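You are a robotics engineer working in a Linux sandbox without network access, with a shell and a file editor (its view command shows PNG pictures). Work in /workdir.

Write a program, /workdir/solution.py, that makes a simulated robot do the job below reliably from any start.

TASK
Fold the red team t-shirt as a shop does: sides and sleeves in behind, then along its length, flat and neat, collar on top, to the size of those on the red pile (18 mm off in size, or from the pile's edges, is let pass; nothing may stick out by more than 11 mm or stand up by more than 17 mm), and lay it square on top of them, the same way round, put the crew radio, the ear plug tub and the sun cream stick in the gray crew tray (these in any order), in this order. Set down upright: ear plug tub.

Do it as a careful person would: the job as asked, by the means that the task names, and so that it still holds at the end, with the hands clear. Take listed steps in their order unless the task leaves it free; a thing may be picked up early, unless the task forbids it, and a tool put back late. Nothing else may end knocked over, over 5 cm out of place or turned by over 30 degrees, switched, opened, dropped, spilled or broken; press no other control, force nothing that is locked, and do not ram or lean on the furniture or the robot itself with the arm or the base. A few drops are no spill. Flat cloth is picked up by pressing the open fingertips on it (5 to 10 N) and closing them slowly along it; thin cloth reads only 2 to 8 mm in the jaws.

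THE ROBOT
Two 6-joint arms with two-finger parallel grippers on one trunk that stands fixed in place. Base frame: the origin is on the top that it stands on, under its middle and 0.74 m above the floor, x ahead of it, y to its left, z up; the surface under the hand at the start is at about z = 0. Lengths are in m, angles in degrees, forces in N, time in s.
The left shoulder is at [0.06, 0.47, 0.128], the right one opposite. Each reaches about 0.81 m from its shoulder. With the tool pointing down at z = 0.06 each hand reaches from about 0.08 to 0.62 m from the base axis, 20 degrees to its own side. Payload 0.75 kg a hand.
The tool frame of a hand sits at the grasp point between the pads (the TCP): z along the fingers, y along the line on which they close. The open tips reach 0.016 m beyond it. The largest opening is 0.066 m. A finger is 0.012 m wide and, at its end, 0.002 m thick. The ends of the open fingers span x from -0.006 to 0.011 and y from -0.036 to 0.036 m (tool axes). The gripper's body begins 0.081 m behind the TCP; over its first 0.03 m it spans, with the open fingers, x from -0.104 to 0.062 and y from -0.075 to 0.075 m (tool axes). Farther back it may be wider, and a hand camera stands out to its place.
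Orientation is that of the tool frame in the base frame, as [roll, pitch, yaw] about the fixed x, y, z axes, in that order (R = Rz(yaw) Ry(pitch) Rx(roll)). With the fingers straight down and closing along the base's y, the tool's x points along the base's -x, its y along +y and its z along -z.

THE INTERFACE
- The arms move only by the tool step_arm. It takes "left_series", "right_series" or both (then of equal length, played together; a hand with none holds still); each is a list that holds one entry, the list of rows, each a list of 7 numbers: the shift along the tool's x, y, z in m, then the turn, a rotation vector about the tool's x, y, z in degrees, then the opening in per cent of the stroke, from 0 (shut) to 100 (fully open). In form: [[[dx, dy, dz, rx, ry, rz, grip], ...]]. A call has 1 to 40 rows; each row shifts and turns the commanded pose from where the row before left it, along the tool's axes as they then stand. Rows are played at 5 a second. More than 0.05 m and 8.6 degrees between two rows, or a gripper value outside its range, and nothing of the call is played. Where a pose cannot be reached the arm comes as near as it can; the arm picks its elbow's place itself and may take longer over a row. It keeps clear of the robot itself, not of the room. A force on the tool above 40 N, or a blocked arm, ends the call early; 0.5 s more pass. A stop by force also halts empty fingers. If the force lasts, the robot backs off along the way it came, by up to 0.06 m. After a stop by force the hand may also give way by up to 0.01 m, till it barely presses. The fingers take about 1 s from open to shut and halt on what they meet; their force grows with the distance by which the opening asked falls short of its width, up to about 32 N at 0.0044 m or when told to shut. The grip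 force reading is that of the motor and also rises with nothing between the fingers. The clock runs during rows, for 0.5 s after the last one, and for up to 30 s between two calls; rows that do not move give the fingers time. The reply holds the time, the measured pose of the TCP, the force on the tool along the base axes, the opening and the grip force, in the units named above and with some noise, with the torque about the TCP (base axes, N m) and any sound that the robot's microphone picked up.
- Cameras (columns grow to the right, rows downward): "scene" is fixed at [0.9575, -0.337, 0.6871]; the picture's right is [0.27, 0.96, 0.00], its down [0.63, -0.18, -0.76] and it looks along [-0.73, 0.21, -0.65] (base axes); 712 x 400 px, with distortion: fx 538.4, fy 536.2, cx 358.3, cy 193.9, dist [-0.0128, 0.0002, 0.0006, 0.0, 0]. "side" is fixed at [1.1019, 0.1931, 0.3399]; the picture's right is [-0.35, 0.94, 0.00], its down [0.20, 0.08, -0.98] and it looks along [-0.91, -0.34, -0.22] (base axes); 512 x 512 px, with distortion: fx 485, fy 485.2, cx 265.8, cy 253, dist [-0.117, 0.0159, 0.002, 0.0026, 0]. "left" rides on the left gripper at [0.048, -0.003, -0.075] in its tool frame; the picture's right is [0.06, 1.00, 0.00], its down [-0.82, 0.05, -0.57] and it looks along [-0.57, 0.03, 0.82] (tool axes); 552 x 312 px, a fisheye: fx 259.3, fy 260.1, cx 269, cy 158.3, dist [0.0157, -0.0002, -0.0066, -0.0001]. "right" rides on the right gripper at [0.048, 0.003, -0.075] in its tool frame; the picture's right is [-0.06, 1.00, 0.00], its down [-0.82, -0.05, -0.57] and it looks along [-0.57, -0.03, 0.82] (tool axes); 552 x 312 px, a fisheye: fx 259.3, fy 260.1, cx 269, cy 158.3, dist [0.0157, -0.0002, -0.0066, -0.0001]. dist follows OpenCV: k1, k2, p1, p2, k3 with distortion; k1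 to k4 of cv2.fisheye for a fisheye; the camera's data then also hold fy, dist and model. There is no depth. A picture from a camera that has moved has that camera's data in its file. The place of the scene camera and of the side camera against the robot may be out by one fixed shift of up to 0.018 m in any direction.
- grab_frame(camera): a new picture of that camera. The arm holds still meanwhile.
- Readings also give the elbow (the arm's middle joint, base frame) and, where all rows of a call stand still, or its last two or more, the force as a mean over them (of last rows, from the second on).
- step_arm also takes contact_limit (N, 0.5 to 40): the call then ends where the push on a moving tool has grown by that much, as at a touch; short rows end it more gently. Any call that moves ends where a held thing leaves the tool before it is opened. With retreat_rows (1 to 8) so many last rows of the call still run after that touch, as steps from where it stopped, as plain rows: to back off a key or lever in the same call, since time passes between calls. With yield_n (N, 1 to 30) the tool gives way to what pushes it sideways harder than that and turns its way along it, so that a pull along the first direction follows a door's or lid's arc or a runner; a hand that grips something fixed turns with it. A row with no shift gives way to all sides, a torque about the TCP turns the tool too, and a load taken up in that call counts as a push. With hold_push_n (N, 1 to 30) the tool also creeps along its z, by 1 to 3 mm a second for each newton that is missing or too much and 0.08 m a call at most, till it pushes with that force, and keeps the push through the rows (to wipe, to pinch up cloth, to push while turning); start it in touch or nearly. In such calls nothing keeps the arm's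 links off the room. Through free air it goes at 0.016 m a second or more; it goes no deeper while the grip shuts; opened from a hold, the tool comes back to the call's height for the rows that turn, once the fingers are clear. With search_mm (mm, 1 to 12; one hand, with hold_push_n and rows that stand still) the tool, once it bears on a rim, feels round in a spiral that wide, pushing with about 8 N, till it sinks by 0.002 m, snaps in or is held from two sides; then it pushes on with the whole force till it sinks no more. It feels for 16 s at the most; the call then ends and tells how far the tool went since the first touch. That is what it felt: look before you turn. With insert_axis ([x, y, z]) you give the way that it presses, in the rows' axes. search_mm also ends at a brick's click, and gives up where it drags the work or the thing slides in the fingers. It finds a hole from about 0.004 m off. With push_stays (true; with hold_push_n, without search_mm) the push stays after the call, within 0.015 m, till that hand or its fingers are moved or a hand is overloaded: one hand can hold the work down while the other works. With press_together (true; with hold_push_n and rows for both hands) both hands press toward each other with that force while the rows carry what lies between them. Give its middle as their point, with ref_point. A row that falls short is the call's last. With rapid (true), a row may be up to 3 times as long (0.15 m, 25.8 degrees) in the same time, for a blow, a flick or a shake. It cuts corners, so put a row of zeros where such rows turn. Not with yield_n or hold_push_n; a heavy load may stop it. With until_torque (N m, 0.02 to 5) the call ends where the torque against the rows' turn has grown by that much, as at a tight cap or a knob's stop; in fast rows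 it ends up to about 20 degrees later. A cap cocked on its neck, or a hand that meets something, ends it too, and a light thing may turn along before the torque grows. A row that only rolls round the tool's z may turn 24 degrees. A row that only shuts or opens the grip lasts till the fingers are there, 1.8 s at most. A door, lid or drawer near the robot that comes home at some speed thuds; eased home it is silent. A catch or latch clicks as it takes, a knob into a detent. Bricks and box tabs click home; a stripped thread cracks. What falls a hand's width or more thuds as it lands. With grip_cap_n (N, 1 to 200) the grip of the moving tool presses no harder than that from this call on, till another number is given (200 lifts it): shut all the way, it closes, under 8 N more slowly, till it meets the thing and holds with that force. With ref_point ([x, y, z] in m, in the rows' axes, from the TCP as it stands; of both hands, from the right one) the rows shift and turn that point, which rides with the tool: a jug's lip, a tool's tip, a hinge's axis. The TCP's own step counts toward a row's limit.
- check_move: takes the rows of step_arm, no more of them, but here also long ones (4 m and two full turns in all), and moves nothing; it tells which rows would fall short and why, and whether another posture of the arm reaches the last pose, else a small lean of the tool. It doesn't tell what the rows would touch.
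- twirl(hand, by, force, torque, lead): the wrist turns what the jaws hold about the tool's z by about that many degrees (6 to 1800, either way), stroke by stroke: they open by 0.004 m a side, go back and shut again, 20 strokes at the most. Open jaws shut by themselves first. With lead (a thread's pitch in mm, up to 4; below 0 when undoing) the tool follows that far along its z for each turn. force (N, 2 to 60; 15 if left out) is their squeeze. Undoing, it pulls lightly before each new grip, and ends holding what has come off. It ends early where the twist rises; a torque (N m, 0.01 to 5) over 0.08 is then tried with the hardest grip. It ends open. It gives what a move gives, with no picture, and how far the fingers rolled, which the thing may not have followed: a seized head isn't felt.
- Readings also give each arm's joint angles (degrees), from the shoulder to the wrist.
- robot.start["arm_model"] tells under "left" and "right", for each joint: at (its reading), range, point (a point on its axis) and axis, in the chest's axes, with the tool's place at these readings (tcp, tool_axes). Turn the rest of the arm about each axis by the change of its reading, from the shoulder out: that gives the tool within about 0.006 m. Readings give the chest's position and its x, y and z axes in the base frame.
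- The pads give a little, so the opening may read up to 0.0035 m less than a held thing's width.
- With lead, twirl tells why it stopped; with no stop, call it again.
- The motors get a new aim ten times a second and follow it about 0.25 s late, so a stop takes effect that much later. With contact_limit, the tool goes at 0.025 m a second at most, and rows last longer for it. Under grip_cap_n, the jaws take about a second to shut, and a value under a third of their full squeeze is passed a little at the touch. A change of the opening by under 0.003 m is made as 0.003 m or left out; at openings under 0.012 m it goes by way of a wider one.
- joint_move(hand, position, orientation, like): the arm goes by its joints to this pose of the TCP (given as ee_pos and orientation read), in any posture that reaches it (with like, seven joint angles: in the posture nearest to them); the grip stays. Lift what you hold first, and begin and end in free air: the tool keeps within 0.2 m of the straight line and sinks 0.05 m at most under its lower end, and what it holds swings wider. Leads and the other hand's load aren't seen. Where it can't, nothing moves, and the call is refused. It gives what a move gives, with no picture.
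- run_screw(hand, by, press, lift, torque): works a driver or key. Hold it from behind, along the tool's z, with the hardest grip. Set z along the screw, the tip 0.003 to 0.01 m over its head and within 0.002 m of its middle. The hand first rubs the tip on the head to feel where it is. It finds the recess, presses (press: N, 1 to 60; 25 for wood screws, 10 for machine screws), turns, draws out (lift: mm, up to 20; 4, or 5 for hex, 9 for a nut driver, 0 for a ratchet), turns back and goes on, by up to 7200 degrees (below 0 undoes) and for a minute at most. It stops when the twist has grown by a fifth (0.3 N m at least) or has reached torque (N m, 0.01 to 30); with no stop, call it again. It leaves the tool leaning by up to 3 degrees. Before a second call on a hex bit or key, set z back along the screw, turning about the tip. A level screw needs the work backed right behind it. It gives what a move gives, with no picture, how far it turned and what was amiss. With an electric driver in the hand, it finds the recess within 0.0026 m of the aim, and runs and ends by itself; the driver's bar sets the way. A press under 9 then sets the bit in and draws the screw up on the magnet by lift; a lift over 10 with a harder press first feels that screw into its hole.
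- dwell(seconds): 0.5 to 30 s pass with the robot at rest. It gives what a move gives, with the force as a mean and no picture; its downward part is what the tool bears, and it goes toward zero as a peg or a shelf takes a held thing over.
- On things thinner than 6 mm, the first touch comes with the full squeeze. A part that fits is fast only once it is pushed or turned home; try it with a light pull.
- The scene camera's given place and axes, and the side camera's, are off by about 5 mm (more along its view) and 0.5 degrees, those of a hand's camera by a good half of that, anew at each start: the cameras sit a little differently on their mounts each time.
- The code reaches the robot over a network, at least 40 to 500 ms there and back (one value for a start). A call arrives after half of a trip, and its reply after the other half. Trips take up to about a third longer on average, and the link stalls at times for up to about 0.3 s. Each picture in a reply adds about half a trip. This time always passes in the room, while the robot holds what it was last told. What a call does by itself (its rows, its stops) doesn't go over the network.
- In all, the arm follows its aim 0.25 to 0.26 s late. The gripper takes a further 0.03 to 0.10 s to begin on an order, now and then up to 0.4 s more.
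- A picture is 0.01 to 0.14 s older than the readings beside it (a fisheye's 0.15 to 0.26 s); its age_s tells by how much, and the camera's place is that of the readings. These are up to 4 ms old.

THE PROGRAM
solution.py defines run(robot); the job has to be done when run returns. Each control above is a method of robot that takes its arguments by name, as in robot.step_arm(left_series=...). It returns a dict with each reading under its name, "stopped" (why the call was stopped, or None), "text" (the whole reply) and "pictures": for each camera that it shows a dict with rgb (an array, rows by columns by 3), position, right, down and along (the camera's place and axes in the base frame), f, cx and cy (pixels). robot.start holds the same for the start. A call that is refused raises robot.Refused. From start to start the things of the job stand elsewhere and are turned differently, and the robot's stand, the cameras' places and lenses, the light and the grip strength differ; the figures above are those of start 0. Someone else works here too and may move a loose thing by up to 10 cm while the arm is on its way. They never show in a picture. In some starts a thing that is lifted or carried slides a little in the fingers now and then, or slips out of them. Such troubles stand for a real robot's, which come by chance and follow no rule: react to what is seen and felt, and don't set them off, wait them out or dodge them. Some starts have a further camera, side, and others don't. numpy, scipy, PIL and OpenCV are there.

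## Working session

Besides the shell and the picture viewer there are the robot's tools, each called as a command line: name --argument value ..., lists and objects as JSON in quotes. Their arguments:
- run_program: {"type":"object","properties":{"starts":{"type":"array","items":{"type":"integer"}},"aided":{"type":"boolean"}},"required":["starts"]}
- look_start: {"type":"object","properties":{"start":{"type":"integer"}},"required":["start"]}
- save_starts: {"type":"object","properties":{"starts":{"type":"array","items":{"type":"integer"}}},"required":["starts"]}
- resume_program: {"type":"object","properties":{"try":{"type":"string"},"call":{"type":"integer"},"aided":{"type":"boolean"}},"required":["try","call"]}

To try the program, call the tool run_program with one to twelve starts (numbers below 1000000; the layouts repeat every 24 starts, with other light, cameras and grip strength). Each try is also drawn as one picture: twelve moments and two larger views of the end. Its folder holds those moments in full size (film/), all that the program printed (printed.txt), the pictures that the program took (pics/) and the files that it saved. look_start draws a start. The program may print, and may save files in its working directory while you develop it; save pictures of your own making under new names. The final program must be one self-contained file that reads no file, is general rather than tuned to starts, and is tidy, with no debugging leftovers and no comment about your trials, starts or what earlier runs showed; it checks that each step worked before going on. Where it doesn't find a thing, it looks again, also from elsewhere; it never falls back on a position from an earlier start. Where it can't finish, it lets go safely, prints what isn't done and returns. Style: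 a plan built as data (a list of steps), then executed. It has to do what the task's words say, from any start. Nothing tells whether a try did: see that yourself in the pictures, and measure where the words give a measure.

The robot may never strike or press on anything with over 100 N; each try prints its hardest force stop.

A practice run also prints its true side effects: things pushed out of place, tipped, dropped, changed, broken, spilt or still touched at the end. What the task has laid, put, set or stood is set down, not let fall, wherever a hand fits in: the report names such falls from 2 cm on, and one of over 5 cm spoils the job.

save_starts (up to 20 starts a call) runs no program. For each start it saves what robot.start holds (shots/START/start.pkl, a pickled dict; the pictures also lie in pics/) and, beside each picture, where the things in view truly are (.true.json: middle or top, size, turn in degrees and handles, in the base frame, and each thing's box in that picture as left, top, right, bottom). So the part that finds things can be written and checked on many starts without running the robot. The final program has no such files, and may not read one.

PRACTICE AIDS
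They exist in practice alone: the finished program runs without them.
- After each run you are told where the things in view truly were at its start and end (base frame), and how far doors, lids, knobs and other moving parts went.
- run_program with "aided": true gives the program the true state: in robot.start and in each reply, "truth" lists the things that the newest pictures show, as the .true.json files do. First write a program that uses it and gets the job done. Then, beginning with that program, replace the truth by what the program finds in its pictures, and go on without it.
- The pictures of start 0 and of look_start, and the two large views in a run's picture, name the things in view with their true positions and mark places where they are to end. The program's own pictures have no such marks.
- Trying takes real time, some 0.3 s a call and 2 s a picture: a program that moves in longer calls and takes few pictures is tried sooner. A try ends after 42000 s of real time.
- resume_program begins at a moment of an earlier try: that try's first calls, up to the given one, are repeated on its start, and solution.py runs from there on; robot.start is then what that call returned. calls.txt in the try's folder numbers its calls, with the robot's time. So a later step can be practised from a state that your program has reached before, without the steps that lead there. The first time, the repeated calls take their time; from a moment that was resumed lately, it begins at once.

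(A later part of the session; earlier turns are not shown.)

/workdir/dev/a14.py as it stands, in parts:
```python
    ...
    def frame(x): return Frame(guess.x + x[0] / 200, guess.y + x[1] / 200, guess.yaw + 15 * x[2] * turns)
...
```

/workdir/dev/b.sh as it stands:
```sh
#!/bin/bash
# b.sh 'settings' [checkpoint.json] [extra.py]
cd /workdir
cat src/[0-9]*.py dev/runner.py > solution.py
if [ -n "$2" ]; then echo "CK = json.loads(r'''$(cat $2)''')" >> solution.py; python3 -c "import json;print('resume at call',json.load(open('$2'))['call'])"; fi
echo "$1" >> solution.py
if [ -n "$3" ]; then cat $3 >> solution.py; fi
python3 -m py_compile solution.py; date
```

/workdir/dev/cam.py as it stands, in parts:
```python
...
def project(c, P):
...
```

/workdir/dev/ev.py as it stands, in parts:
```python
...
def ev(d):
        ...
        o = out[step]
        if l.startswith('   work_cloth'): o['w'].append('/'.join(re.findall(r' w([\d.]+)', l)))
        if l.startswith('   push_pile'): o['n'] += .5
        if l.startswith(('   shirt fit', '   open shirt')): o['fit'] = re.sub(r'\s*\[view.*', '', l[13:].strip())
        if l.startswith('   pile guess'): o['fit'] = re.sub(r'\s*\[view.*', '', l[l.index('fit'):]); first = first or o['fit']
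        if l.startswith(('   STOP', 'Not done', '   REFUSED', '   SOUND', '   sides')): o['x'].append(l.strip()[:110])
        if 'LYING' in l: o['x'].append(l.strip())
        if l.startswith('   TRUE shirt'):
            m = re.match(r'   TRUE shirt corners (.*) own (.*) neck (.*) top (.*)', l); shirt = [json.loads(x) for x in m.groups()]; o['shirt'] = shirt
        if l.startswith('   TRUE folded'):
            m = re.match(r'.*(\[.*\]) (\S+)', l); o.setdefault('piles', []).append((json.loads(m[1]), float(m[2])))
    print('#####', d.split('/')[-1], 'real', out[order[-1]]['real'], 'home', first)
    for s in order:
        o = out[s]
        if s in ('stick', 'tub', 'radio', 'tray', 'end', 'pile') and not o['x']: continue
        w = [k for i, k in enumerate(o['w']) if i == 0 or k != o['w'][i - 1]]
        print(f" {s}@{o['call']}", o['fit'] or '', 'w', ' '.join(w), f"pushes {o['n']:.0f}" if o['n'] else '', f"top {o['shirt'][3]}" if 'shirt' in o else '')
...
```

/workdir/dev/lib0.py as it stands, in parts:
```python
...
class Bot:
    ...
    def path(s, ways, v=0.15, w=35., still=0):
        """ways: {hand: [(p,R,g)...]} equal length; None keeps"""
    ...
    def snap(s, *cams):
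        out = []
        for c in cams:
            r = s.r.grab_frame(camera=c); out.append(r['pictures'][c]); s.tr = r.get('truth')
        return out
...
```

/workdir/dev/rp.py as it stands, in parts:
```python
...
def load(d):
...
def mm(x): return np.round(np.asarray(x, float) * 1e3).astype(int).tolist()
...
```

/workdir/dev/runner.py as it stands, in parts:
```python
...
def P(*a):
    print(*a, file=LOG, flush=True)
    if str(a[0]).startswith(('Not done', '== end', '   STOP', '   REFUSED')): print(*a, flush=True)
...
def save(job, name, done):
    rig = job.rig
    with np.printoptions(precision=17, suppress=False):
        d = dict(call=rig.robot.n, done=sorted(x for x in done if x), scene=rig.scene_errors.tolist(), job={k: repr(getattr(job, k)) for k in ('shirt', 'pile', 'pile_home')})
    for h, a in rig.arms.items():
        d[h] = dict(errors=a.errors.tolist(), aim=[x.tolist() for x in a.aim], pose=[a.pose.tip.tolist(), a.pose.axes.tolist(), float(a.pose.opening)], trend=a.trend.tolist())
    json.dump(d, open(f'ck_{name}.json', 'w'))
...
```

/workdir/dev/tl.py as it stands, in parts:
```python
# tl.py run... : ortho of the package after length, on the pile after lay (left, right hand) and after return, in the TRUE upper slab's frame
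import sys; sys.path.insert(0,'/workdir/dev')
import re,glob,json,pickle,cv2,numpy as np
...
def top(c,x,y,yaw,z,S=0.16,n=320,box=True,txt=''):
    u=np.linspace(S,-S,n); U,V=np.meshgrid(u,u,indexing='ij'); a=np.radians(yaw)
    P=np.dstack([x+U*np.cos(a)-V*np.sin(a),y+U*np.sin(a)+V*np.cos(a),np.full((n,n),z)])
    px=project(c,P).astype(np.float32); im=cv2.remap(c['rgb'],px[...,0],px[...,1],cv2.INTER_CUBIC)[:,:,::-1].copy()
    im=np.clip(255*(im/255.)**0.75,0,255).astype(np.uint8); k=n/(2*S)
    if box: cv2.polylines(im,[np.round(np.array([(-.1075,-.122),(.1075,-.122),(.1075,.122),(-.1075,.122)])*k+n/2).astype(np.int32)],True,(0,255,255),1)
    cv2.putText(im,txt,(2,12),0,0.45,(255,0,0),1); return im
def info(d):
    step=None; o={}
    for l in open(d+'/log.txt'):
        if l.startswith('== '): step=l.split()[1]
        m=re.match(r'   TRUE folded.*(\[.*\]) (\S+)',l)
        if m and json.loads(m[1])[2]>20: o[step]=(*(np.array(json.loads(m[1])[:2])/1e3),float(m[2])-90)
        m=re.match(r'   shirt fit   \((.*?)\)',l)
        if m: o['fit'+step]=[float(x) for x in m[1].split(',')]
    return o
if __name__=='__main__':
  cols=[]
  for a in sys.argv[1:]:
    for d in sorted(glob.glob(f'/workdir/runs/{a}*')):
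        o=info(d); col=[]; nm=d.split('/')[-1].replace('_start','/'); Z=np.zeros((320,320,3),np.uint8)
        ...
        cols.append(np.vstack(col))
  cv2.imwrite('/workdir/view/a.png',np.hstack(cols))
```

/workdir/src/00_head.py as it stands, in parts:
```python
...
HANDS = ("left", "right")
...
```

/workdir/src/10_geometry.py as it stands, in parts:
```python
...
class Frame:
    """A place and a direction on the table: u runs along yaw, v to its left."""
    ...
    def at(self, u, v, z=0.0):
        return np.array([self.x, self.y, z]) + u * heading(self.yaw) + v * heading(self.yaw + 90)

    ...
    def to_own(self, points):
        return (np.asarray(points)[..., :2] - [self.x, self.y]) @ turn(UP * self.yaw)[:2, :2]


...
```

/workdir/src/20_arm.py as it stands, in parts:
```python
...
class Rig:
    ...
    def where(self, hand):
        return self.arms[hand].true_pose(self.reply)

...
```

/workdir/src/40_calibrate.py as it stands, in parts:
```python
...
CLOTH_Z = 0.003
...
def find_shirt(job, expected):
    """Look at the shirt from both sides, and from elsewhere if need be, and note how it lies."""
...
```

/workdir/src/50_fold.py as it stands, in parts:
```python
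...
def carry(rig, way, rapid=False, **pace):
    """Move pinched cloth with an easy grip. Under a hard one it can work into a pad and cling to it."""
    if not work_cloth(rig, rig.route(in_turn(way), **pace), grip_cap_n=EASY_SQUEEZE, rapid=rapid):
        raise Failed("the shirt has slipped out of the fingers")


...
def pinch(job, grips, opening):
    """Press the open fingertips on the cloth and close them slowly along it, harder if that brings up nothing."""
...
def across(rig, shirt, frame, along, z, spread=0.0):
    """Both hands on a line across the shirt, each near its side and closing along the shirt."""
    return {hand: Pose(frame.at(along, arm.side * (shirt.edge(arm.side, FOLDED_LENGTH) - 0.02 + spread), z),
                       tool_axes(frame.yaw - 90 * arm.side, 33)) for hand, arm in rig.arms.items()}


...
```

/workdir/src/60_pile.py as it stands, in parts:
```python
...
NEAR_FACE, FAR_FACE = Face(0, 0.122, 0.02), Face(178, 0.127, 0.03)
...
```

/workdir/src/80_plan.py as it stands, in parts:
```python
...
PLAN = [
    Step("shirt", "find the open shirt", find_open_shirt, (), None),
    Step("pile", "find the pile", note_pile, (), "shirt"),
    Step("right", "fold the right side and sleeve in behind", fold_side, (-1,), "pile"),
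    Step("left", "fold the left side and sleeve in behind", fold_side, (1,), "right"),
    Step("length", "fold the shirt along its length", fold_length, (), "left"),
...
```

run_program --starts '[133,146,155,156,160,171,179,181,190,195,218,223]' --aided true

```text
start 133: the program ran to its end; ended at 240 s after 144 calls; force stops 0; side effects: te pile was pushed out of place; te pile was pushed out of place; picture: runs/106_start133/film.png
truly, at the start (base frame, m): red team t-shirt middle [0.371, 0.05, 0.002], its own corners (two of the hem, then the upper outer ends) [[0.631, -0.132, 0.002], [0.631, 0.232, 0.003], [0.244, 0.324, 0.003], [0.244, -0.224, 0.003]], the middle of its top edge [0.147, 0.05, 0.002], 100% lying open; crew radio middle [0.547, -0.202, 0.015], turned 97.0 degrees; gray crew tray top [0.385, -0.35, 0.004], turned 90.0 degrees; ear plug tub middle [0.565, -0.281, 0.023], turned 67.0 degrees; sun cream stick middle [0.557, -0.417, 0.035], turned 105.0 degrees; gray crew tray middle [0.385, -0.35, 0.015], turned 90.0 degrees
truly, at the end (base frame, m): red team t-shirt middle [0.485, 0.045, 0.05], its own corners (two of the hem, then the upper outer ends) [[0.359, 0.007, 0.03], [0.367, 0.08, 0.033], [0.444, -0.016, 0.057], [0.452, 0.111, 0.052]], the middle of its top edge [0.377, 0.049, 0.028], 25% lying open; crew radio middle [0.547, -0.202, 0.015], turned 97.0 degrees; gray crew tray top [0.385, -0.35, 0.004], turned 90.0 degrees; ear plug tub middle [0.565, -0.281, 0.023], turned 67.0 degrees; sun cream stick middle [0.557, -0.417, 0.035], turned 105.0 degrees; gray crew tray middle [0.385, -0.35, 0.015], turned 90.0 degrees
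   STOP 90 step_arm stopped in row 9 (left hand): the held thing left the tool; the commanded pose is now the measured one | time_s: 140.5 left_ee_pos: [0.3377, 0.1193, 0.0251] left_orientation: [179.7, 35.8, 90.4] left_ft_force: [-0.6, 0.1, 3.3] left_wrist_torque: [0.03, 0.16, -0.18] left_width: 0.0155 left_grip_force: 0.2 left_joint angles: [40.3, 17.4, 0.0, 116.8, 54.5, 32.6, -92.9] left_elbow: [0.172, 0.375, 0.396] ri
== end t=240 real=1059 call=144

start 146: the program ran to its end; ended at 259 s after 145 calls; force stops 0; side effects: te pile was pushed out of place; picture: runs/106_start146/film.png
truly, at the start (base frame, m): red team t-shirt middle [0.321, 0.0, 0.002], its own corners (two of the hem, then the upper outer ends) [[0.581, -0.182, 0.002], [0.581, 0.182, 0.003], [0.194, 0.274, 0.003], [0.194, -0.274, 0.003]], the middle of its top edge [0.097, 0.0, 0.002], 100% lying open; crew radio middle [0.384, -0.236, 0.015], turned 80.0 degrees; gray crew tray top [0.335, -0.4, 0.004], turned 90.0 degrees; ear plug tub middle [0.477, -0.397, 0.023], turned 66.0 degrees; sun cream stick middle [0.53, -0.316, 0.035], turned 85.0 degrees; folded team t-shirt middle [0.406, 0.4, 0.031], turned 89.0 degrees; folded team t-shirt middle [0.409, 0.398, 0.01], turned 87.0 degrees; gray crew tray middle [0.335, -0.4, 0.015], turned 90.0 degrees
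truly, at the end (base frame, m): red team t-shirt middle [0.49, -0.018, 0.052], its own corners (two of the hem, then the upper outer ends) [[0.373, -0.068, 0.051], [0.368, 0.03, 0.05], [0.456, -0.079, 0.065], [0.462, 0.033, 0.051]], the middle of its top edge [0.373, -0.018, 0.05], 28% lying open; crew radio middle [0.384, -0.236, 0.015], turned 80.0 degrees; gray crew tray top [0.335, -0.4, 0.004], turned 90.0 degrees; ear plug tub middle [0.477, -0.397, 0.023], turned 66.0 degrees; sun cream stick middle [0.53, -0.316, 0.035], turned 85.0 degrees; gray crew tray middle [0.335, -0.4, 0.015], turned 90.0 degrees
== end t=258 real=992 call=145

start 155: the program ran to its end; ended at 262 s after 149 calls; force stops 0; side effects: te pile was pushed out of place; picture: runs/106_start155/film.png
truly, at the start (base frame, m): red team t-shirt middle [0.321, 0.1, 0.002], its own corners (two of the hem, then the upper outer ends) [[0.581, -0.082, 0.002], [0.581, 0.282, 0.003], [0.194, 0.374, 0.003], [0.194, -0.174, 0.003]], the middle of its top edge [0.097, 0.1, 0.002], 100% lying open; crew radio middle [0.523, -0.219, 0.015], turned 91.0 degrees; gray crew tray top [0.335, -0.3, 0.004], turned 90.0 degrees; ear plug tub middle [0.53, -0.288, 0.023], turned 92.0 degrees; sun cream stick middle [0.504, -0.351, 0.035], turned 94.0 degrees; folded team t-shirt middle [0.417, 0.494, 0.031], turned 96.0 degrees; folded team t-shirt middle [0.416, 0.487, 0.01], turned 93.0 degrees; gray crew tray middle [0.335, -0.3, 0.015], turned 90.0 degrees
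truly, at the end (base frame, m): red team t-shirt middle [0.495, 0.039, 0.052], its own corners (two of the hem, then the upper outer ends) [[0.378, -0.016, 0.051], [0.368, 0.067, 0.051], [0.466, -0.034, 0.056], [0.465, 0.097, 0.051]], the middle of its top edge [0.381, 0.027, 0.051], 27% lying open; crew radio middle [0.523, -0.219, 0.015], turned 91.0 degrees; gray crew tray top [0.335, -0.3, 0.004], turned 90.0 degrees; ear plug tub middle [0.53, -0.288, 0.023], turned 92.0 degrees; sun cream stick middle [0.504, -0.351, 0.035], turned 94.0 degrees; gray crew tray middle [0.335, -0.3, 0.015], turned 90.0 degrees
   STOP 84 step_arm stopped in row 7 (left hand): the held thing left the tool; the commanded pose is now the measured one | time_s: 132.7 left_ee_pos: [0.3382, 0.1192, 0.025] left_orientation: [179.3, 35.4, 88.9] left_ft_force: [-0.2, 0.8, 2.5] left_wrist_torque: [0.05, -0.12, 0.03] left_width: 0.0295 left_grip_force: 0.0 left_joint angles: [40.2, 17.7, 0.0, 116.2, 53.3, 33.3, -93.1] left_elbow: [0.1731, 0.3739, 0.3961] 
   STOP 85 step_arm stopped in row 3 (left hand): the held thing left the tool; the commanded pose is now the measured one | time_s: 134.6 left_ee_pos: [0.3383, 0.1185, 0.025] left_orientation: [178.8, 35.3, 88.4] left_ft_force: [-0.2, 0.2, 3.3] left_wrist_torque: [0.09, -0.18, 0.08] left_width: 0.0158 left_grip_force: 0.5 left_joint angles: [40.4, 17.7, 0.0, 116.2, 53.1, 33.0, -93.2] left_elbow: [0.1731, 0.3739, 0.3961] 
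== end t=262 real=1088 call=149

start 156: the program ran to its end; ended at 249 s after 148 calls; force stops 0; side effects: te pile was pushed out of place; te pile was pushed out of place; picture: runs/106_start156/film.png
truly, at the start (base frame, m): red team t-shirt middle [0.321, 0.05, 0.002], its own corners (two of the hem, then the upper outer ends) [[0.581, -0.132, 0.002], [0.581, 0.232, 0.003], [0.194, 0.324, 0.003], [0.194, -0.224, 0.003]], the middle of its top edge [0.097, 0.05, 0.002], 100% lying open; crew radio middle [0.506, -0.24, 0.015], turned 97.0 degrees; gray crew tray top [0.335, -0.35, 0.004], turned 90.0 degrees; ear plug tub middle [0.471, -0.339, 0.023], turned 81.0 degrees; sun cream stick middle [0.522, -0.433, 0.035], turned 108.0 degrees; folded team t-shirt middle [0.402, 0.454, 0.031], turned 88.0 degrees; folded team t-shirt middle [0.404, 0.453, 0.01], turned 85.0 degrees; gray crew tray middle [0.335, -0.35, 0.015], turned 90.0 degrees
truly, at the end (base frame, m): red team t-shirt middle [0.503, 0.047, 0.049], its own corners (two of the hem, then the upper outer ends) [[0.378, 0.004, 0.031], [0.382, 0.08, 0.032], [0.468, -0.021, 0.055], [0.478, 0.111, 0.051]], the middle of its top edge [0.396, 0.051, 0.03], 27% lying open; crew radio middle [0.506, -0.24, 0.015], turned 97.0 degrees; gray crew tray top [0.335, -0.35, 0.004], turned 90.0 degrees; ear plug tub middle [0.471, -0.339, 0.023], turned 81.0 degrees; sun cream stick middle [0.522, -0.433, 0.035], turned 108.0 degrees; gray crew tray middle [0.335, -0.35, 0.015], turned 90.0 degrees
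   STOP 84 step_arm stopped in row 9 (left hand): the held thing left the tool; the commanded pose is now the measured one | time_s: 126.7 left_ee_pos: [0.3365, 0.1215, 0.021] left_orientation: [176.4, 34.1, 87.2] left_ft_force: [0.0, 1.6, 2.9] left_wrist_torque: [0.03, -0.13, 0.05] left_width: 0.0158 left_grip_force: 0.0 left_joint angles: [41.2, 17.1, 0.0, 117.6, 52.3, 30.3, -93.3] left_elbow: [0.169, 0.3741, 0.3969] ri
== end t=248 real=1056 call=148

start 160: the program ran to its end; ended at 232 s after 145 calls; force stops 0; side effects: te pile was pushed out of place; picture: runs/106_start160/film.png
truly, at the start (base frame, m): red team t-shirt middle [0.321, 0.05, 0.002], its own corners (two of the hem, then the upper outer ends) [[0.581, -0.132, 0.002], [0.581, 0.232, 0.003], [0.194, 0.324, 0.003], [0.194, -0.224, 0.003]], the middle of its top edge [0.097, 0.05, 0.002], 100% lying open; crew radio middle [0.372, -0.196, 0.015], turned 69.0 degrees; gray crew tray top [0.335, -0.35, 0.004], turned 90.0 degrees; ear plug tub middle [0.492, -0.316, 0.023], turned 80.0 degrees; sun cream stick middle [0.476, -0.453, 0.035], turned 111.0 degrees; gray crew tray middle [0.335, -0.35, 0.015], turned 90.0 degrees
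truly, at the end (base frame, m): red team t-shirt middle [0.487, 0.042, 0.052], its own corners (two of the hem, then the upper outer ends) [[0.367, 0.02, 0.052], [0.368, 0.085, 0.051], [0.437, -0.016, 0.056], [0.447, 0.102, 0.05]], the middle of its top edge [0.369, 0.035, 0.052], 27% lying open; crew radio middle [0.372, -0.196, 0.015], turned 69.0 degrees; gray crew tray top [0.335, -0.35, 0.004], turned 90.0 degrees; ear plug tub middle [0.492, -0.316, 0.023], turned 80.0 degrees; sun cream stick middle [0.476, -0.453, 0.035], turned 111.0 degrees; gray crew tray middle [0.335, -0.35, 0.015], turned 90.0 degrees
== end t=232 real=1021 call=145

start 171: the program ran to its end; ended at 247 s after 145 calls; force stops 0; side effects: te pile was pushed out of place; picture: runs/106_start171/film.png
truly, at the start (base frame, m): red team t-shirt middle [0.321, 0.1, 0.002], its own corners (two of the hem, then the upper outer ends) [[0.581, -0.082, 0.002], [0.581, 0.282, 0.003], [0.194, 0.374, 0.003], [0.194, -0.174, 0.003]], the middle of its top edge [0.097, 0.1, 0.002], 100% lying open; crew radio middle [0.499, -0.222, 0.015], turned 85.0 degrees; gray crew tray top [0.335, -0.3, 0.004], turned 90.0 degrees; ear plug tub middle [0.527, -0.3, 0.023], turned 117.0 degrees; sun cream stick middle [0.49, -0.369, 0.035], turned 118.0 degrees; gray crew tray middle [0.335, -0.3, 0.015], turned 90.0 degrees
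truly, at the end (base frame, m): red team t-shirt middle [0.499, 0.043, 0.051], its own corners (two of the hem, then the upper outer ends) [[0.376, -0.008, 0.042], [0.378, 0.083, 0.034], [0.468, -0.022, 0.055], [0.466, 0.092, 0.051]], the middle of its top edge [0.383, 0.046, 0.043], 28% lying open; crew radio middle [0.499, -0.222, 0.015], turned 85.0 degrees; gray crew tray top [0.335, -0.3, 0.004], turned 90.0 degrees; ear plug tub middle [0.527, -0.3, 0.023], turned 117.0 degrees; sun cream stick middle [0.49, -0.369, 0.035], turned 118.0 degrees; gray crew tray middle [0.335, -0.3, 0.015], turned 90.0 degrees
== end t=246 real=1006 call=145

start 179: the program ran to its end; ended at 233 s after 148 calls; force stops 0; side effects: te pile was pushed out of place; picture: runs/106_start179/film.png
truly, at the start (base frame, m): red team t-shirt middle [0.321, 0.1, 0.002], its own corners (two of the hem, then the upper outer ends) [[0.581, -0.082, 0.002], [0.581, 0.282, 0.003], [0.194, 0.374, 0.003], [0.194, -0.174, 0.003]], the middle of its top edge [0.097, 0.1, 0.002], 100% lying open; crew radio middle [0.523, -0.219, 0.015], turned 91.0 degrees; gray crew tray top [0.335, -0.3, 0.004], turned 90.0 degrees; ear plug tub middle [0.53, -0.288, 0.023], turned 92.0 degrees; sun cream stick middle [0.504, -0.351, 0.035], turned 94.0 degrees; gray crew tray middle [0.335, -0.3, 0.015], turned 90.0 degrees
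truly, at the end (base frame, m): red team t-shirt middle [0.5, 0.029, 0.052], its own corners (two of the hem, then the upper outer ends) [[0.37, 0.0, 0.053], [0.379, 0.074, 0.052], [0.457, -0.038, 0.058], [0.473, 0.095, 0.051]], the middle of its top edge [0.386, 0.029, 0.048], 27% lying open; crew radio middle [0.523, -0.219, 0.015], turned 91.0 degrees; gray crew tray top [0.335, -0.3, 0.004], turned 90.0 degrees; ear plug tub middle [0.53, -0.288, 0.023], turned 92.0 degrees; sun cream stick middle [0.504, -0.351, 0.035], turned 94.0 degrees; gray crew tray middle [0.335, -0.3, 0.015], turned 90.0 degrees
   STOP 136 step_arm stopped in row 7 (left hand): the held thing left the tool; the commanded pose is now the measured one | time_s: 216.4 left_ee_pos: [0.3282, 0.1121, 0.0284] left_orientation: [179.5, 35.2, 84.1] left_ft_force: [-2.3, 1.6, 4.8] left_wrist_torque: [0.06, -0.1, 0.04] left_width: 0.018 left_grip_force: 2.1 left_joint angles: [41.2, 18.0, 0.0, 114.7, 51.4, 36.5, -94.2] left_elbow: [0.1719, 0.3718, 0.3949] r
== end t=233 real=1028 call=148

start 181: the program ran to its end; ended at 265 s after 144 calls; force stops 0; side effects: te pile was pushed out of place; picture: runs/106_start181/film.png
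truly, at the start (base frame, m): red team t-shirt middle [0.371, 0.05, 0.002], its own corners (two of the hem, then the upper outer ends) [[0.631, -0.132, 0.002], [0.631, 0.232, 0.003], [0.244, 0.324, 0.003], [0.244, -0.224, 0.003]], the middle of its top edge [0.147, 0.05, 0.002], 100% lying open; crew radio middle [0.547, -0.202, 0.015], turned 97.0 degrees; gray crew tray top [0.385, -0.35, 0.004], turned 90.0 degrees; ear plug tub middle [0.565, -0.281, 0.023], turned 67.0 degrees; sun cream stick middle [0.557, -0.417, 0.035], turned 105.0 degrees; gray crew tray middle [0.385, -0.35, 0.015], turned 90.0 degrees
truly, at the end (base frame, m): red team t-shirt middle [0.498, 0.025, 0.053], its own corners (two of the hem, then the upper outer ends) [[0.372, -0.011, 0.051], [0.384, 0.079, 0.051], [0.463, -0.054, 0.056], [0.465, 0.091, 0.053]], the middle of its top edge [0.379, 0.024, 0.049], 26% lying open; crew radio middle [0.547, -0.202, 0.015], turned 97.0 degrees; gray crew tray top [0.385, -0.35, 0.004], turned 90.0 degrees; ear plug tub middle [0.565, -0.281, 0.023], turned 67.0 degrees; sun cream stick middle [0.557, -0.417, 0.035], turned 105.0 degrees; gray crew tray middle [0.385, -0.35, 0.015], turned 90.0 degrees
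   STOP 132 step_arm stopped in row 7 (left hand): the held thing left the tool; the commanded pose is now the measured one | time_s: 244.7 left_ee_pos: [0.3205, 0.1094, 0.0282] left_orientation: [-179.6, 35.5, 87.3] left_ft_force: [-0.6, 0.6, 4.4] left_wrist_torque: [0.01, 0.04, -0.03] left_width: 0.0178 left_grip_force: 2.2 left_joint angles: [42.5, 17.1, 0.0, 116.4, 53.0, 34.3, -92.2] left_elbow: [0.167, 0.3721, 0.3973]
== end t=264 real=1087 call=144

start 190: the program ran to its end; ended at 264 s after 162 calls; force stops 1, the hardest at 59 N; side effects: te pile was pushed out of place; picture: runs/106_start190/film.png
truly, at the start (base frame, m): red team t-shirt middle [0.371, 0.05, 0.002], its own corners (two of the hem, then the upper outer ends) [[0.631, -0.132, 0.002], [0.631, 0.232, 0.003], [0.244, 0.324, 0.003], [0.244, -0.224, 0.003]], the middle of its top edge [0.147, 0.05, 0.002], 100% lying open; crew radio middle [0.521, -0.218, 0.015], turned 91.0 degrees; gray crew tray top [0.385, -0.35, 0.004], turned 90.0 degrees; ear plug tub middle [0.531, -0.315, 0.023], turned 84.0 degrees; sun cream stick middle [0.542, -0.429, 0.035], turned 81.0 degrees; gray crew tray middle [0.385, -0.35, 0.015], turned 90.0 degrees
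truly, at the end (base frame, m): red team t-shirt middle [0.495, 0.04, 0.052], its own corners (two of the hem, then the upper outer ends) [[0.366, -0.016, 0.043], [0.37, 0.076, 0.052], [0.463, -0.027, 0.055], [0.456, 0.086, 0.051]], the middle of its top edge [0.385, 0.033, 0.048], 28% lying open; crew radio middle [0.521, -0.218, 0.015], turned 91.0 degrees; gray crew tray top [0.385, -0.35, 0.004], turned 90.0 degrees; ear plug tub middle [0.531, -0.315, 0.023], turned 84.0 degrees; sun cream stick middle [0.542, -0.429, 0.035], turned 81.0 degrees; gray crew tray middle [0.385, -0.35, 0.015], turned 90.0 degrees
   STOP 90 step_arm stopped in row 7 (right hand): the held thing left the tool; the commanded pose is now the measured one | time_s: 133.2 left_ee_pos: [0.3444, 0.1237, 0.0251] left_orientation: [-179.2, 35.6, 94.6] left_ft_force: [-1.2, 1.4, 3.7] left_wrist_torque: [0.0, 0.0, -0.07] left_width: 0.029 left_grip_force: 0.1 left_joint angles: [39.6, 17.3, 0.0, 117.0, 54.3, 31.7, -90.1] left_elbow: [0.1719, 0.377, 0.397] rig
   STOP 91 step_arm stopped in row 3 (left hand): the held thing left the tool; the commanded pose is now the measured one | time_s: 135.2 left_ee_pos: [0.3443, 0.1235, 0.025] left_orientation: [-179.5, 35.8, 94.4] left_ft_force: [-1.3, 1.4, 4.4] left_wrist_torque: [0.05, -0.02, -0.03] left_width: 0.0149 left_grip_force: 0.1 left_joint angles: [39.7, 17.2, 0.0, 117.1, 54.7, 31.4, -90.5] left_elbow: [0.1719, 0.377, 0.397] 
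   STOP 116 step_arm stopped in row 5 (left hand): the force on the tool passed its limit at 59 N (the readings are from after the stop); the commanded pose is now the measured one | time_s: 186.4 left_ee_pos: [0.2786, 0.3006, 0.0172] left_orientation: [-178.3, 26.4, -168.4] left_ft_force: [-0.8, 1.2, 0.9] left_wrist_torque: [-0.06, 0.08, 0.0] left_width: 0.0657 left_grip_force: 0.0 left_joint angles: [54.3, -4.1, 0.0, 145.9, -45.2, 33.6, 102.8] left_elbow: [0.0822, 0.4391, 0.43
== end t=263 real=1031 call=162

start 195: the program ran to its end; ended at 235 s after 148 calls; force stops 0; side effects: te pile was pushed out of place; picture: runs/106_start195/film.png
truly, at the start (base frame, m): red team t-shirt middle [0.321, 0.1, 0.002], its own corners (two of the hem, then the upper outer ends) [[0.581, -0.082, 0.002], [0.581, 0.282, 0.003], [0.194, 0.374, 0.003], [0.194, -0.174, 0.003]], the middle of its top edge [0.097, 0.1, 0.002], 100% lying open; crew radio middle [0.499, -0.222, 0.015], turned 85.0 degrees; gray crew tray top [0.335, -0.3, 0.004], turned 90.0 degrees; ear plug tub middle [0.527, -0.3, 0.023], turned 117.0 degrees; sun cream stick middle [0.49, -0.369, 0.035], turned 118.0 degrees; folded team t-shirt middle [0.407, 0.472, 0.031], turned 89.0 degrees; folded team t-shirt middle [0.41, 0.47, 0.01], turned 86.0 degrees; gray crew tray middle [0.335, -0.3, 0.015], turned 90.0 degrees
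truly, at the end (base frame, m): red team t-shirt middle [0.503, 0.042, 0.052], its own corners (two of the hem, then the upper outer ends) [[0.379, 0.014, 0.05], [0.38, 0.065, 0.052], [0.467, -0.02, 0.055], [0.472, 0.103, 0.051]], the middle of its top edge [0.387, 0.033, 0.05], 27% lying open; crew radio middle [0.499, -0.222, 0.015], turned 85.0 degrees; gray crew tray top [0.335, -0.3, 0.004], turned 90.0 degrees; ear plug tub middle [0.527, -0.3, 0.023], turned 117.0 degrees; sun cream stick middle [0.49, -0.369, 0.035], turned 118.0 degrees; gray crew tray middle [0.335, -0.3, 0.015], turned 90.0 degrees
   STOP 84 step_arm stopped in row 9 (left hand): the held thing left the tool; the commanded pose is now the measured one | time_s: 118.7 left_ee_pos: [0.3301, 0.1163, 0.0194] left_orientation: [178.7, 33.3, 88.4] left_ft_force: [0.3, -0.1, 3.5] left_wrist_torque: [0.06, -0.03, -0.03] left_width: 0.015 left_grip_force: 0.0 left_joint angles: [42.2, 17.7, 0.0, 116.6, 50.0, 31.6, -89.3] left_elbow: [0.1693, 0.371, 0.3961] 
== end t=234 real=1062 call=148

start 218: the program ran to its end; ended at 241 s after 149 calls; force stops 0; side effects: te pile was pushed out of place; picture: runs/106_start218/film.png
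truly, at the start (base frame, m): red team t-shirt middle [0.321, 0.0, 0.002], its own corners (two of the hem, then the upper outer ends) [[0.581, -0.182, 0.002], [0.581, 0.182, 0.003], [0.194, 0.274, 0.003], [0.194, -0.274, 0.003]], the middle of its top edge [0.097, 0.0, 0.002], 100% lying open; crew radio middle [0.384, -0.236, 0.015], turned 80.0 degrees; gray crew tray top [0.335, -0.4, 0.004], turned 90.0 degrees; ear plug tub middle [0.477, -0.397, 0.023], turned 66.0 degrees; sun cream stick middle [0.53, -0.316, 0.035], turned 85.0 degrees; gray crew tray middle [0.335, -0.4, 0.015], turned 90.0 degrees
truly, at the end (base frame, m): red team t-shirt middle [0.492, -0.024, 0.052], its own corners (two of the hem, then the upper outer ends) [[0.376, -0.069, 0.051], [0.371, 0.026, 0.051], [0.458, -0.095, 0.056], [0.466, 0.043, 0.051]], the middle of its top edge [0.372, -0.026, 0.05], 27% lying open; crew radio middle [0.384, -0.236, 0.015], turned 80.0 degrees; gray crew tray top [0.335, -0.4, 0.004], turned 90.0 degrees; ear plug tub middle [0.477, -0.397, 0.023], turned 66.0 degrees; sun cream stick middle [0.53, -0.316, 0.035], turned 85.0 degrees; gray crew tray middle [0.335, -0.4, 0.015], turned 90.0 degrees
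   STOP 84 step_arm stopped in row 7 (right hand): the held thing left the tool; the commanded pose is now the measured one | time_s: 121.9 left_ee_pos: [0.3432, 0.0806, 0.019] left_orientation: [177.5, 33.5, 87.9] left_ft_force: [-0.1, -0.3, 1.8] left_wrist_torque: [0.01, -0.03, -0.05] left_width: 0.0296 left_grip_force: 0.0 left_joint angles: [45.0, 22.2, 0.0, 109.0, 46.2, 31.2, -82.9] left_elbow: [0.1791, 0.351, 0.383] 
   STOP 85 step_arm stopped in row 3 (right hand): the held thing left the tool; the commanded pose is now the measured one | time_s: 123.8 left_ee_pos: [0.3442, 0.0803, 0.019] left_orientation: [177.3, 33.9, 87.4] left_ft_force: [-1.2, 1.7, 2.8] left_wrist_torque: [0.04, -0.06, -0.07] left_width: 0.0133 left_grip_force: 0.5 left_joint angles: [44.9, 22.4, 0.0, 108.9, 47.1, 31.2, -84.3] left_elbow: [0.18, 0.3509, 0.3831] r
== end t=241 real=907 call=149

start 223: the program ran to its end; ended at 239 s after 151 calls; force stops 0; side effects: te pile was pushed out of place; te pile was pushed out of place; picture: runs/106_start223/film.png
truly, at the start (base frame, m): red team t-shirt middle [0.371, 0.05, 0.002], its own corners (two of the hem, then the upper outer ends) [[0.631, -0.132, 0.002], [0.631, 0.232, 0.003], [0.244, 0.324, 0.003], [0.244, -0.224, 0.003]], the middle of its top edge [0.147, 0.05, 0.002], 100% lying open; crew radio middle [0.572, -0.248, 0.015], turned 88.0 degrees; gray crew tray top [0.385, -0.35, 0.004], turned 90.0 degrees; ear plug tub middle [0.521, -0.332, 0.023], turned 91.0 degrees; sun cream stick middle [0.578, -0.406, 0.035], turned 102.0 degrees; folded team t-shirt middle [0.373, 0.471, 0.031], turned 110.0 degrees; folded team t-shirt middle [0.375, 0.464, 0.01], turned 108.0 degrees; gray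 crew tray middle [0.385, -0.35, 0.015], turned 90.0 degrees
truly, at the end (base frame, m): red team t-shirt middle [0.49, 0.024, 0.05], its own corners (two of the hem, then the upper outer ends) [[0.374, -0.021, 0.026], [0.372, 0.059, 0.027], [0.451, -0.036, 0.055], [0.439, 0.016, 0.047]], the middle of its top edge [0.38, 0.017, 0.029], 26% lying open; crew radio middle [0.572, -0.248, 0.015], turned 88.0 degrees; gray crew tray top [0.385, -0.35, 0.004], turned 90.0 degrees; ear plug tub middle [0.521, -0.332, 0.023], turned 91.0 degrees; sun cream stick middle [0.578, -0.406, 0.035], turned 102.0 degrees; gray crew tray middle [0.385, -0.35, 0.015], turned 90.0 degrees
== end t=239 real=915 call=151
```

```bash
cd /workdir && export OMP_NUM_THREADS=1 && cat > dev/l6.py <<'EOF'
# l6.py run: runner runs up to lay: slide, edges
import sys; sys.path.insert(0,'/workdir/dev')
from rp import *
from tl import top
import re
def slabs(d):
    o={};step=None
    for l in open(d+'/log.txt'):
        if l.startswith('== '): step=l.split()[1]
        m=re.match(r'   TRUE folded.*(\[.*\]) (\S+)',l)
        if m: c=json.loads(m[1]); o[step,c[2]>20]=Frame(c[0]/1e3,c[1]/1e3,float(m[2])-90)
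        m=re.match(r'   TRUE shirt corners (.*) own (.*) neck (.*) top (.*)',l)
        if m: o[step]=[np.array(json.loads(x)) for x in m.groups()]
    return o
if __name__=='__main__':
  ims=[]
  for a in sys.argv[1:]:
    for d in sorted(glob.glob(f'/workdir/runs/{a}*')):
        o=slabs(d); last='smooth' if 'smooth' in o else 'lay'
        if 'fetch' not in o: o={**slabs(f"/workdir/runs/{os.environ.get('SRC','106')}_start{d[-3:]}"),**o}
        p0,p,lo=o['fetch',True],o[last,True],o['fetch',False]; E=[];half=[]
        for c,side in zip([c for c in pickle.load(open(d+f'/{last}.pkl','rb')) if c['name'] in HANDS][-2:],(1,-1)):
            im=top(c,p0.x,p0.y,p0.yaw,0.058,box=False).astype(float); red=(im[...,2]>1.25*im[...,1])&(im[...,2]>45); red=ndimage.binary_opening(red,iterations=1)
            red=red[:,:160] if side>0 else red[:,:159:-1]
            e=np.where(red.any(1),160-red.argmax(1),0); E.append([int(e[200:285].max()),int(e[160]),int(e[60])])
            im=top(c,p0.x,p0.y,p0.yaw,0.058); half.append(im[:,:160] if side>0 else im[:,160:])
        im=np.hstack(half); cv2.putText(im,d.split('/')[-1],(2,12),0,0.45,(255,0,0),1); ims.append(im); s=o[last]; b=o['fetch']
        print(f"{d.split('/')[-1].replace('_start','/')} L{E[0]} R{E[1]} w{E[0][0]+E[1][0]}/{E[0][1]+E[1][1]} slide{mm(p0.to_own(p.at(0,0)))} low{mm(lo.to_own(o[last,False].at(0,0)))[0]} top{s[3]*1e3:.0f} neck{mm(p0.to_own(s[2]/1e3))} hem{mm(p0.to_own(s[1]/1e3)[:2,0])} | up-lo{mm(lo.to_own(p0.at(0,0)))},{p0.yaw-lo.yaw:.0f} yaw{p0.yaw:.0f} neck{mm(p0.to_own(b[2]/1e3))} hem{mm(p0.to_own(b[1]/1e3)[:2,0])}".replace(', ',','))
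  while len(ims)%min(4,len(ims)): ims.append(np.zeros_like(ims[0]))
  cv2.imwrite('/workdir/view/a.png',np.vstack([np.hstack(ims[i:i+4]) for i in range(0,len(ims),4)]))
EOF
python dev/l6.py 106; grep -h -A3 -B6 "STOP 116" runs/106_start190/log.txt | cut -c1-200
```

```text
106/133 L[107,101,92] R[104,107,117] w211/208 slide[74,-12] low0 top72 neck[-100,13] hem[-121,-109] | up-lo[-2,1],2 yaw3 neck[-376,16] hem[-203,-189]
106/146 L[116,108,96] R[105,100,97] w221/208 slide[0,0] low0 top72 neck[-107,2] hem[-108,-111] | up-lo[1,0],1 yaw1 neck[-364,17] hem[-196,-194]
106/155 L[103,101,95] R[109,102,98] w212/203 slide[1,1] low0 top74 neck[-106,-8] hem[-111,-116] | up-lo[4,0],1 yaw3 neck[-369,20] hem[-202,-200]
106/156 L[111,105,94] R[105,107,111] w216/212 slide[61,-10] low1 top72 neck[-94,11] hem[-113,-107] | up-lo[0,-4],1 yaw1 neck[-383,19] hem[-207,-210]
106/160 L[109,100,87] R[108,103,102] w217/203 slide[0,0] low0 top77 neck[-110,-3] hem[-113,-109] | up-lo[2,0],1 yaw2 neck[-371,11] hem[-188,-185]
106/171 L[109,105,104] R[108,103,100] w217/208 slide[25,-1] low0 top71 neck[-105,6] hem[-113,-109] | up-lo[0,-2],1 yaw1 neck[-376,12] hem[-201,-200]
106/179 L[110,104,92] R[105,100,94] w215/204 slide[1,0] low0 top70 neck[-102,-5] hem[-116,-111] | up-lo[-2,-4],1 yaw-3 neck[-382,4] hem[-203,-216]
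106/181 L[115,106,87] R[102,98,95] w217/204 slide[0,0] low0 top70 neck[-105,-4] hem[-111,-101] | up-lo[-6,-6],2 yaw-1 neck[-384,14] hem[-205,-217]
106/190 L[112,107,98] R[103,99,96] w215/206 slide[7,0] low0 top73 neck[-100,-4] hem[-121,-114] | up-lo[3,0],0 yaw2 neck[-377,2] hem[-190,-197]
106/195 L[108,105,96] R[102,97,97] w210/202 slide[0,0] low0 top72 neck[-105,-6] hem[-114,-111] | up-lo[2,-1],1 yaw2 neck[-380,-2] hem[-207,-212]
106/218 L[106,104,93] R[117,111,101] w223/215 slide[0,0] low0 top71 neck[-108,-18] hem[-102,-112] | up-lo[1,-3],1 yaw-3 neck[-364,-2] hem[-188,-196]
106/223 L[109,106,98] R[106,103,108] w215/209 slide[67,-10] low1 top73 neck[-96,-13] hem[-101,-105] | up-lo[-1,-2],1 yaw-1 neck[-372,11] hem[-193,-197]
   push_pile #110 t=173.7 l [399, 493, 36] e[2, 2, 1] F[1, 0, 3] w65.7
   push_pile #111 t=177.1 l [426, 412, 4] e[-2, 3, -1] F[-6, 0, 0] w65.7
   pile guess (427,311,6.9) fit (423,307,7.5) misfit 0.7 seen 0.92 [view 2]
      -> pile (423,307,7.5)
   PUSH way 0 len 46/46 bend -0.7 -0.6 slant -1.3 from (423,307,7.5)
   push_pile #115 t=184.8 l [281, 299, 34] e[0, 1, -2] F[0, -1, 4] w65.7
   STOP 116 step_arm stopped in row 5 (left hand): the force on the tool passed its limit at 59 N (the readings are from after the stop); the commanded pose is now the measured one | time_s: 186.4 lef
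   push_pile #116 t=186.4 l [287, 299, 4] e[0, 0, 0] F[-1, 1, 1] w65.7
   pile guess (423,307,7.5) fit (423,307,7.6) misfit 0.7 seen 0.92 [view 3]
      -> pile (423,307,7.6)
```

View /workdir/view/a.png

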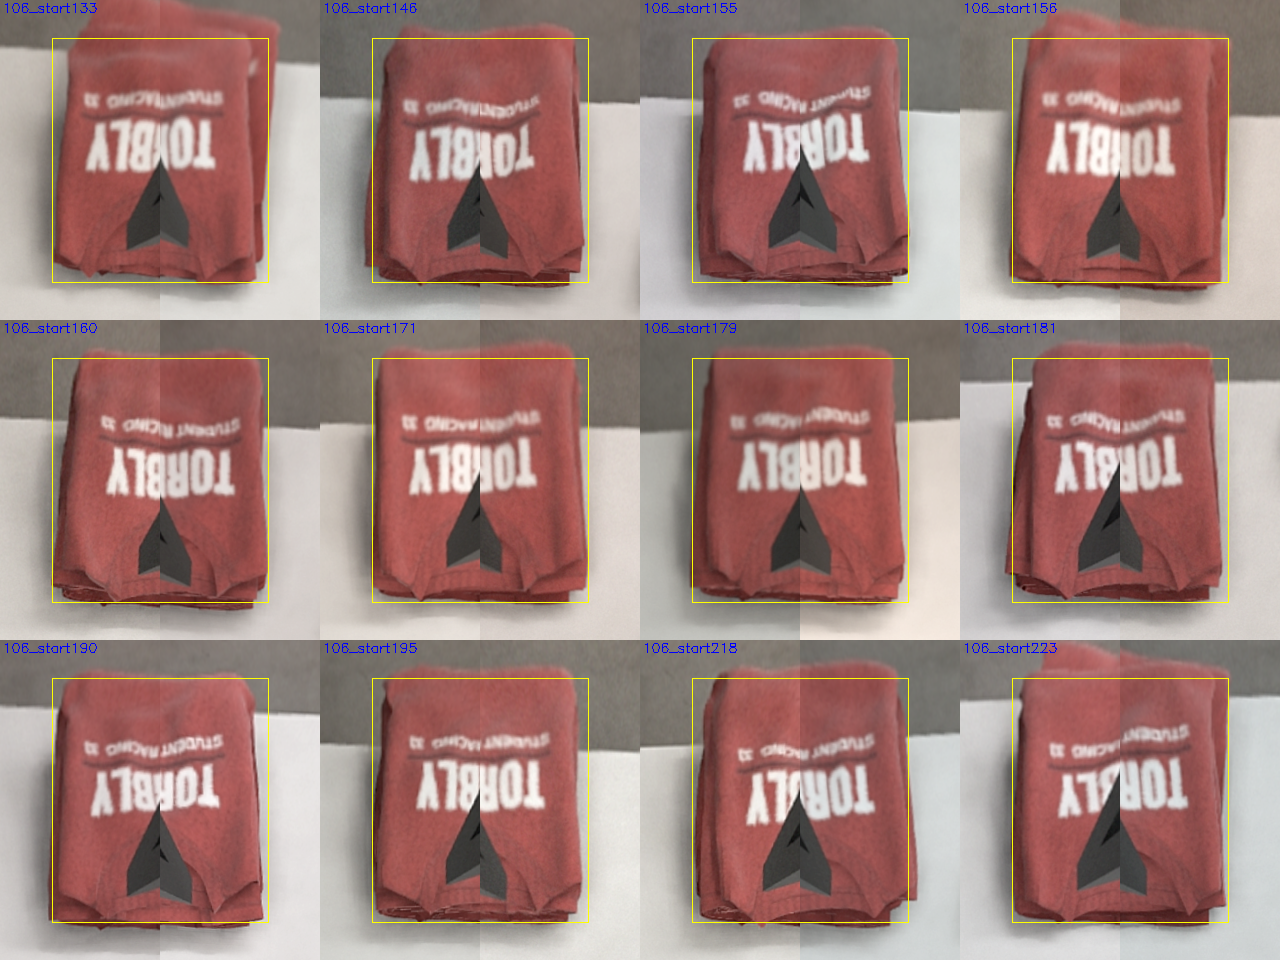

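```bash
cd /workdir && export OMP_NUM_THREADS=1
cat > dev/x_split.py <<'EOF'

def lay_split(job):
    rig, pile = job.rig, job.pile
    shirt = find_shirt(job, job.shirt)
    room = shirt.frame.to_own(pile.at(-NEAR_FACE.depth, 0))[0]
    pinch(job, across(rig, shirt, shirt.frame, min(shirt.length - 0.014, room - 0.026), CLOTH_Z + 0.004), 0.04)
    save(job, 'pinched', set(CK['done']))
    def tell():
        snap(rig); m = rig.robot.merged; s = m['red team t-shirt', False]; u = m['folded team t-shirt', True]
        f = lambda q: mm(np.r_[pile.to_own(q), q[2]])
        P('   SPLIT hand', f(rig.where('left').tip)[::2], 'slab', f(u['centre']), u['yaw'], u.get('tilt', ''), 'hem', *map(f, s['own_corners'][:2]), 'neck', f(s['neck']))
    tell()
    for along, z in [(-150,40), (-128,85), (-106,110), (-85,135), (-63,148), (-41,160), (-20,168), (0,163), (18,157), (35,150), (53,135), (70,120), (90,92), (103,60)]:
        carry(rig, [across(rig, shirt, pile, along / 1e3, z / 1e3, 0.002)], rapid=True, speed=0.7, turn_speed=100); tell()
PLAN[6] = PLAN[6]._replace(action=lay_split)
EOF
for s in 133 156 223 171; do ls runs/106_start$s/pics | grep -c side; done
dev/b.sh "$(cat /tmp/set.txt)" runs/106_start133/ck_fetch.json dev/x_split.py
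```

```text
12
12
12
12
resume at call 126
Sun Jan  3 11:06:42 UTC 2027
```

resume_program --try "106_start133" --call 126 --aided true

```text
start 133: the program ran to its end; ended at 249 s after 55 calls; force stops 0; side effects: te pile was pushed out of place; te shirt is still touched; picture: runs/107_start133/film.png
truly, at the start (base frame, m): red team t-shirt middle [0.371, 0.05, 0.002], its own corners (two of the hem, then the upper outer ends) [[0.631, -0.132, 0.002], [0.631, 0.232, 0.003], [0.244, 0.324, 0.003], [0.244, -0.224, 0.003]], the middle of its top edge [0.147, 0.05, 0.002], 100% lying open; crew radio middle [0.547, -0.202, 0.015], turned 97.0 degrees; gray crew tray top [0.385, -0.35, 0.004], turned 90.0 degrees; ear plug tub middle [0.565, -0.281, 0.023], turned 67.0 degrees; sun cream stick middle [0.557, -0.417, 0.035], turned 105.0 degrees; gray crew tray middle [0.385, -0.35, 0.015], turned 90.0 degrees
truly, at the end (base frame, m): red team t-shirt middle [0.484, 0.044, 0.054], its own corners (two of the hem, then the upper outer ends) [[0.357, 0.004, 0.044], [0.362, 0.079, 0.049], [0.443, -0.017, 0.058], [0.453, 0.109, 0.052]], the middle of its top edge [0.369, 0.049, 0.048], 25% lying open; crew radio middle [0.547, -0.202, 0.015], turned 97.0 degrees; gray crew tray top [0.385, -0.35, 0.004], turned 90.0 degrees; ear plug tub middle [0.565, -0.281, 0.023], turned 67.0 degrees; sun cream stick middle [0.557, -0.417, 0.035], turned 105.0 degrees; folded team t-shirt middle [0.49, 0.041, 0.031], turned 90.0 degrees; folded team t-shirt middle [0.48, 0.04, 0.01], turned 91.0 degrees; gray crew tray middle [0.385, -0.35, 0.015], turned 90.0 degrees
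== end t=248 real=843 call=181
```

```bash
cd /workdir && export OMP_NUM_THREADS=1; grep SPLIT runs/107_start133/log.txt | sed 's/, /,/g'; python - <<'EOF'
import pickle,cv2,numpy as np,sys
sys.path.insert(0,'dev')
from cam import project
V=pickle.load(open('runs/107_start133/lay.pkl','rb')); S=[c for c in V if c['name']=='scene'][2:]
ims=[]
for c in S[1:13]:
    x,y=project(c,np.array([0.42,0.04,0.06])).astype(int); im=c['rgb'][y-80:y+80,x-107:x+107,::-1]
    ims.append(cv2.resize(np.clip(255*(im/255.)**.7,0,255).astype(np.uint8),(320,240),interpolation=cv2.INTER_CUBIC))
cv2.imwrite('view/a.png',np.vstack([np.hstack(ims[i:i+4]) for i in range(0,12,4)]))
EOF
```

```text
   SPLIT hand [-167,16] slab [-8,3,31] 93.0 0 hem [-212,-38,1] [-194,24,1] neck [-372,10,2]
   SPLIT hand [-151,41] slab [-8,3,31] 93.0 0 hem [-197,-40,1] [-180,24,1] neck [-360,11,2]
   SPLIT hand [-130,85] slab [-8,3,31] 93.0 0 hem [-168,-33,2] [-160,29,2] neck [-327,12,2]
   SPLIT hand [-107,110] slab [-8,3,31] 93.0 0 hem [-137,-27,2] [-126,31,1] neck [-288,12,2]
   SPLIT hand [-86,135] slab [-8,3,31] 93.0 0 hem [-135,-25,2] [-125,32,1] neck [-249,12,2]
   SPLIT hand [-64,148] slab [-4,2,31] 91.0 0 hem [-135,-25,2] [-125,32,1] neck [-217,11,2]
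   SPLIT hand [-42,160] slab [4,2,31] 90.0 0 hem [-136,-25,2] [-125,33,2] neck [-190,11,2]
   SPLIT hand [-22,168] slab [4,2,31] 90.0 0 hem [-141,-29,2] [-128,35,1] neck [-164,11,2]
   SPLIT hand [-2,163] slab [4,2,31] 90.0 0 hem [-143,-31,2] [-133,36,1] neck [-155,12,7]
   SPLIT hand [16,158] slab [4,2,31] 90.0 0 hem [-140,-33,3] [-139,37,4] neck [-146,13,12]
   SPLIT hand [34,152] slab [4,2,31] 90.0 0 hem [-137,-33,11] [-139,38,15] neck [-140,14,21]
   SPLIT hand [52,136] slab [4,2,31] 90.0 0 hem [-135,-31,25] [-135,40,29] neck [-136,16,33]
   SPLIT hand [68,121] slab [4,2,31] 90.0 0 hem [-134,-31,37] [-131,41,40] neck [-131,16,43]
   SPLIT hand [88,94] slab [4,2,31] 90.0 0 hem [-131,-33,41] [-128,41,42] neck [-127,15,45]
   SPLIT hand [101,62] slab [4,2,31] 90.0 0 hem [-130,-32,44] [-124,43,49] neck [-117,13,48]
```

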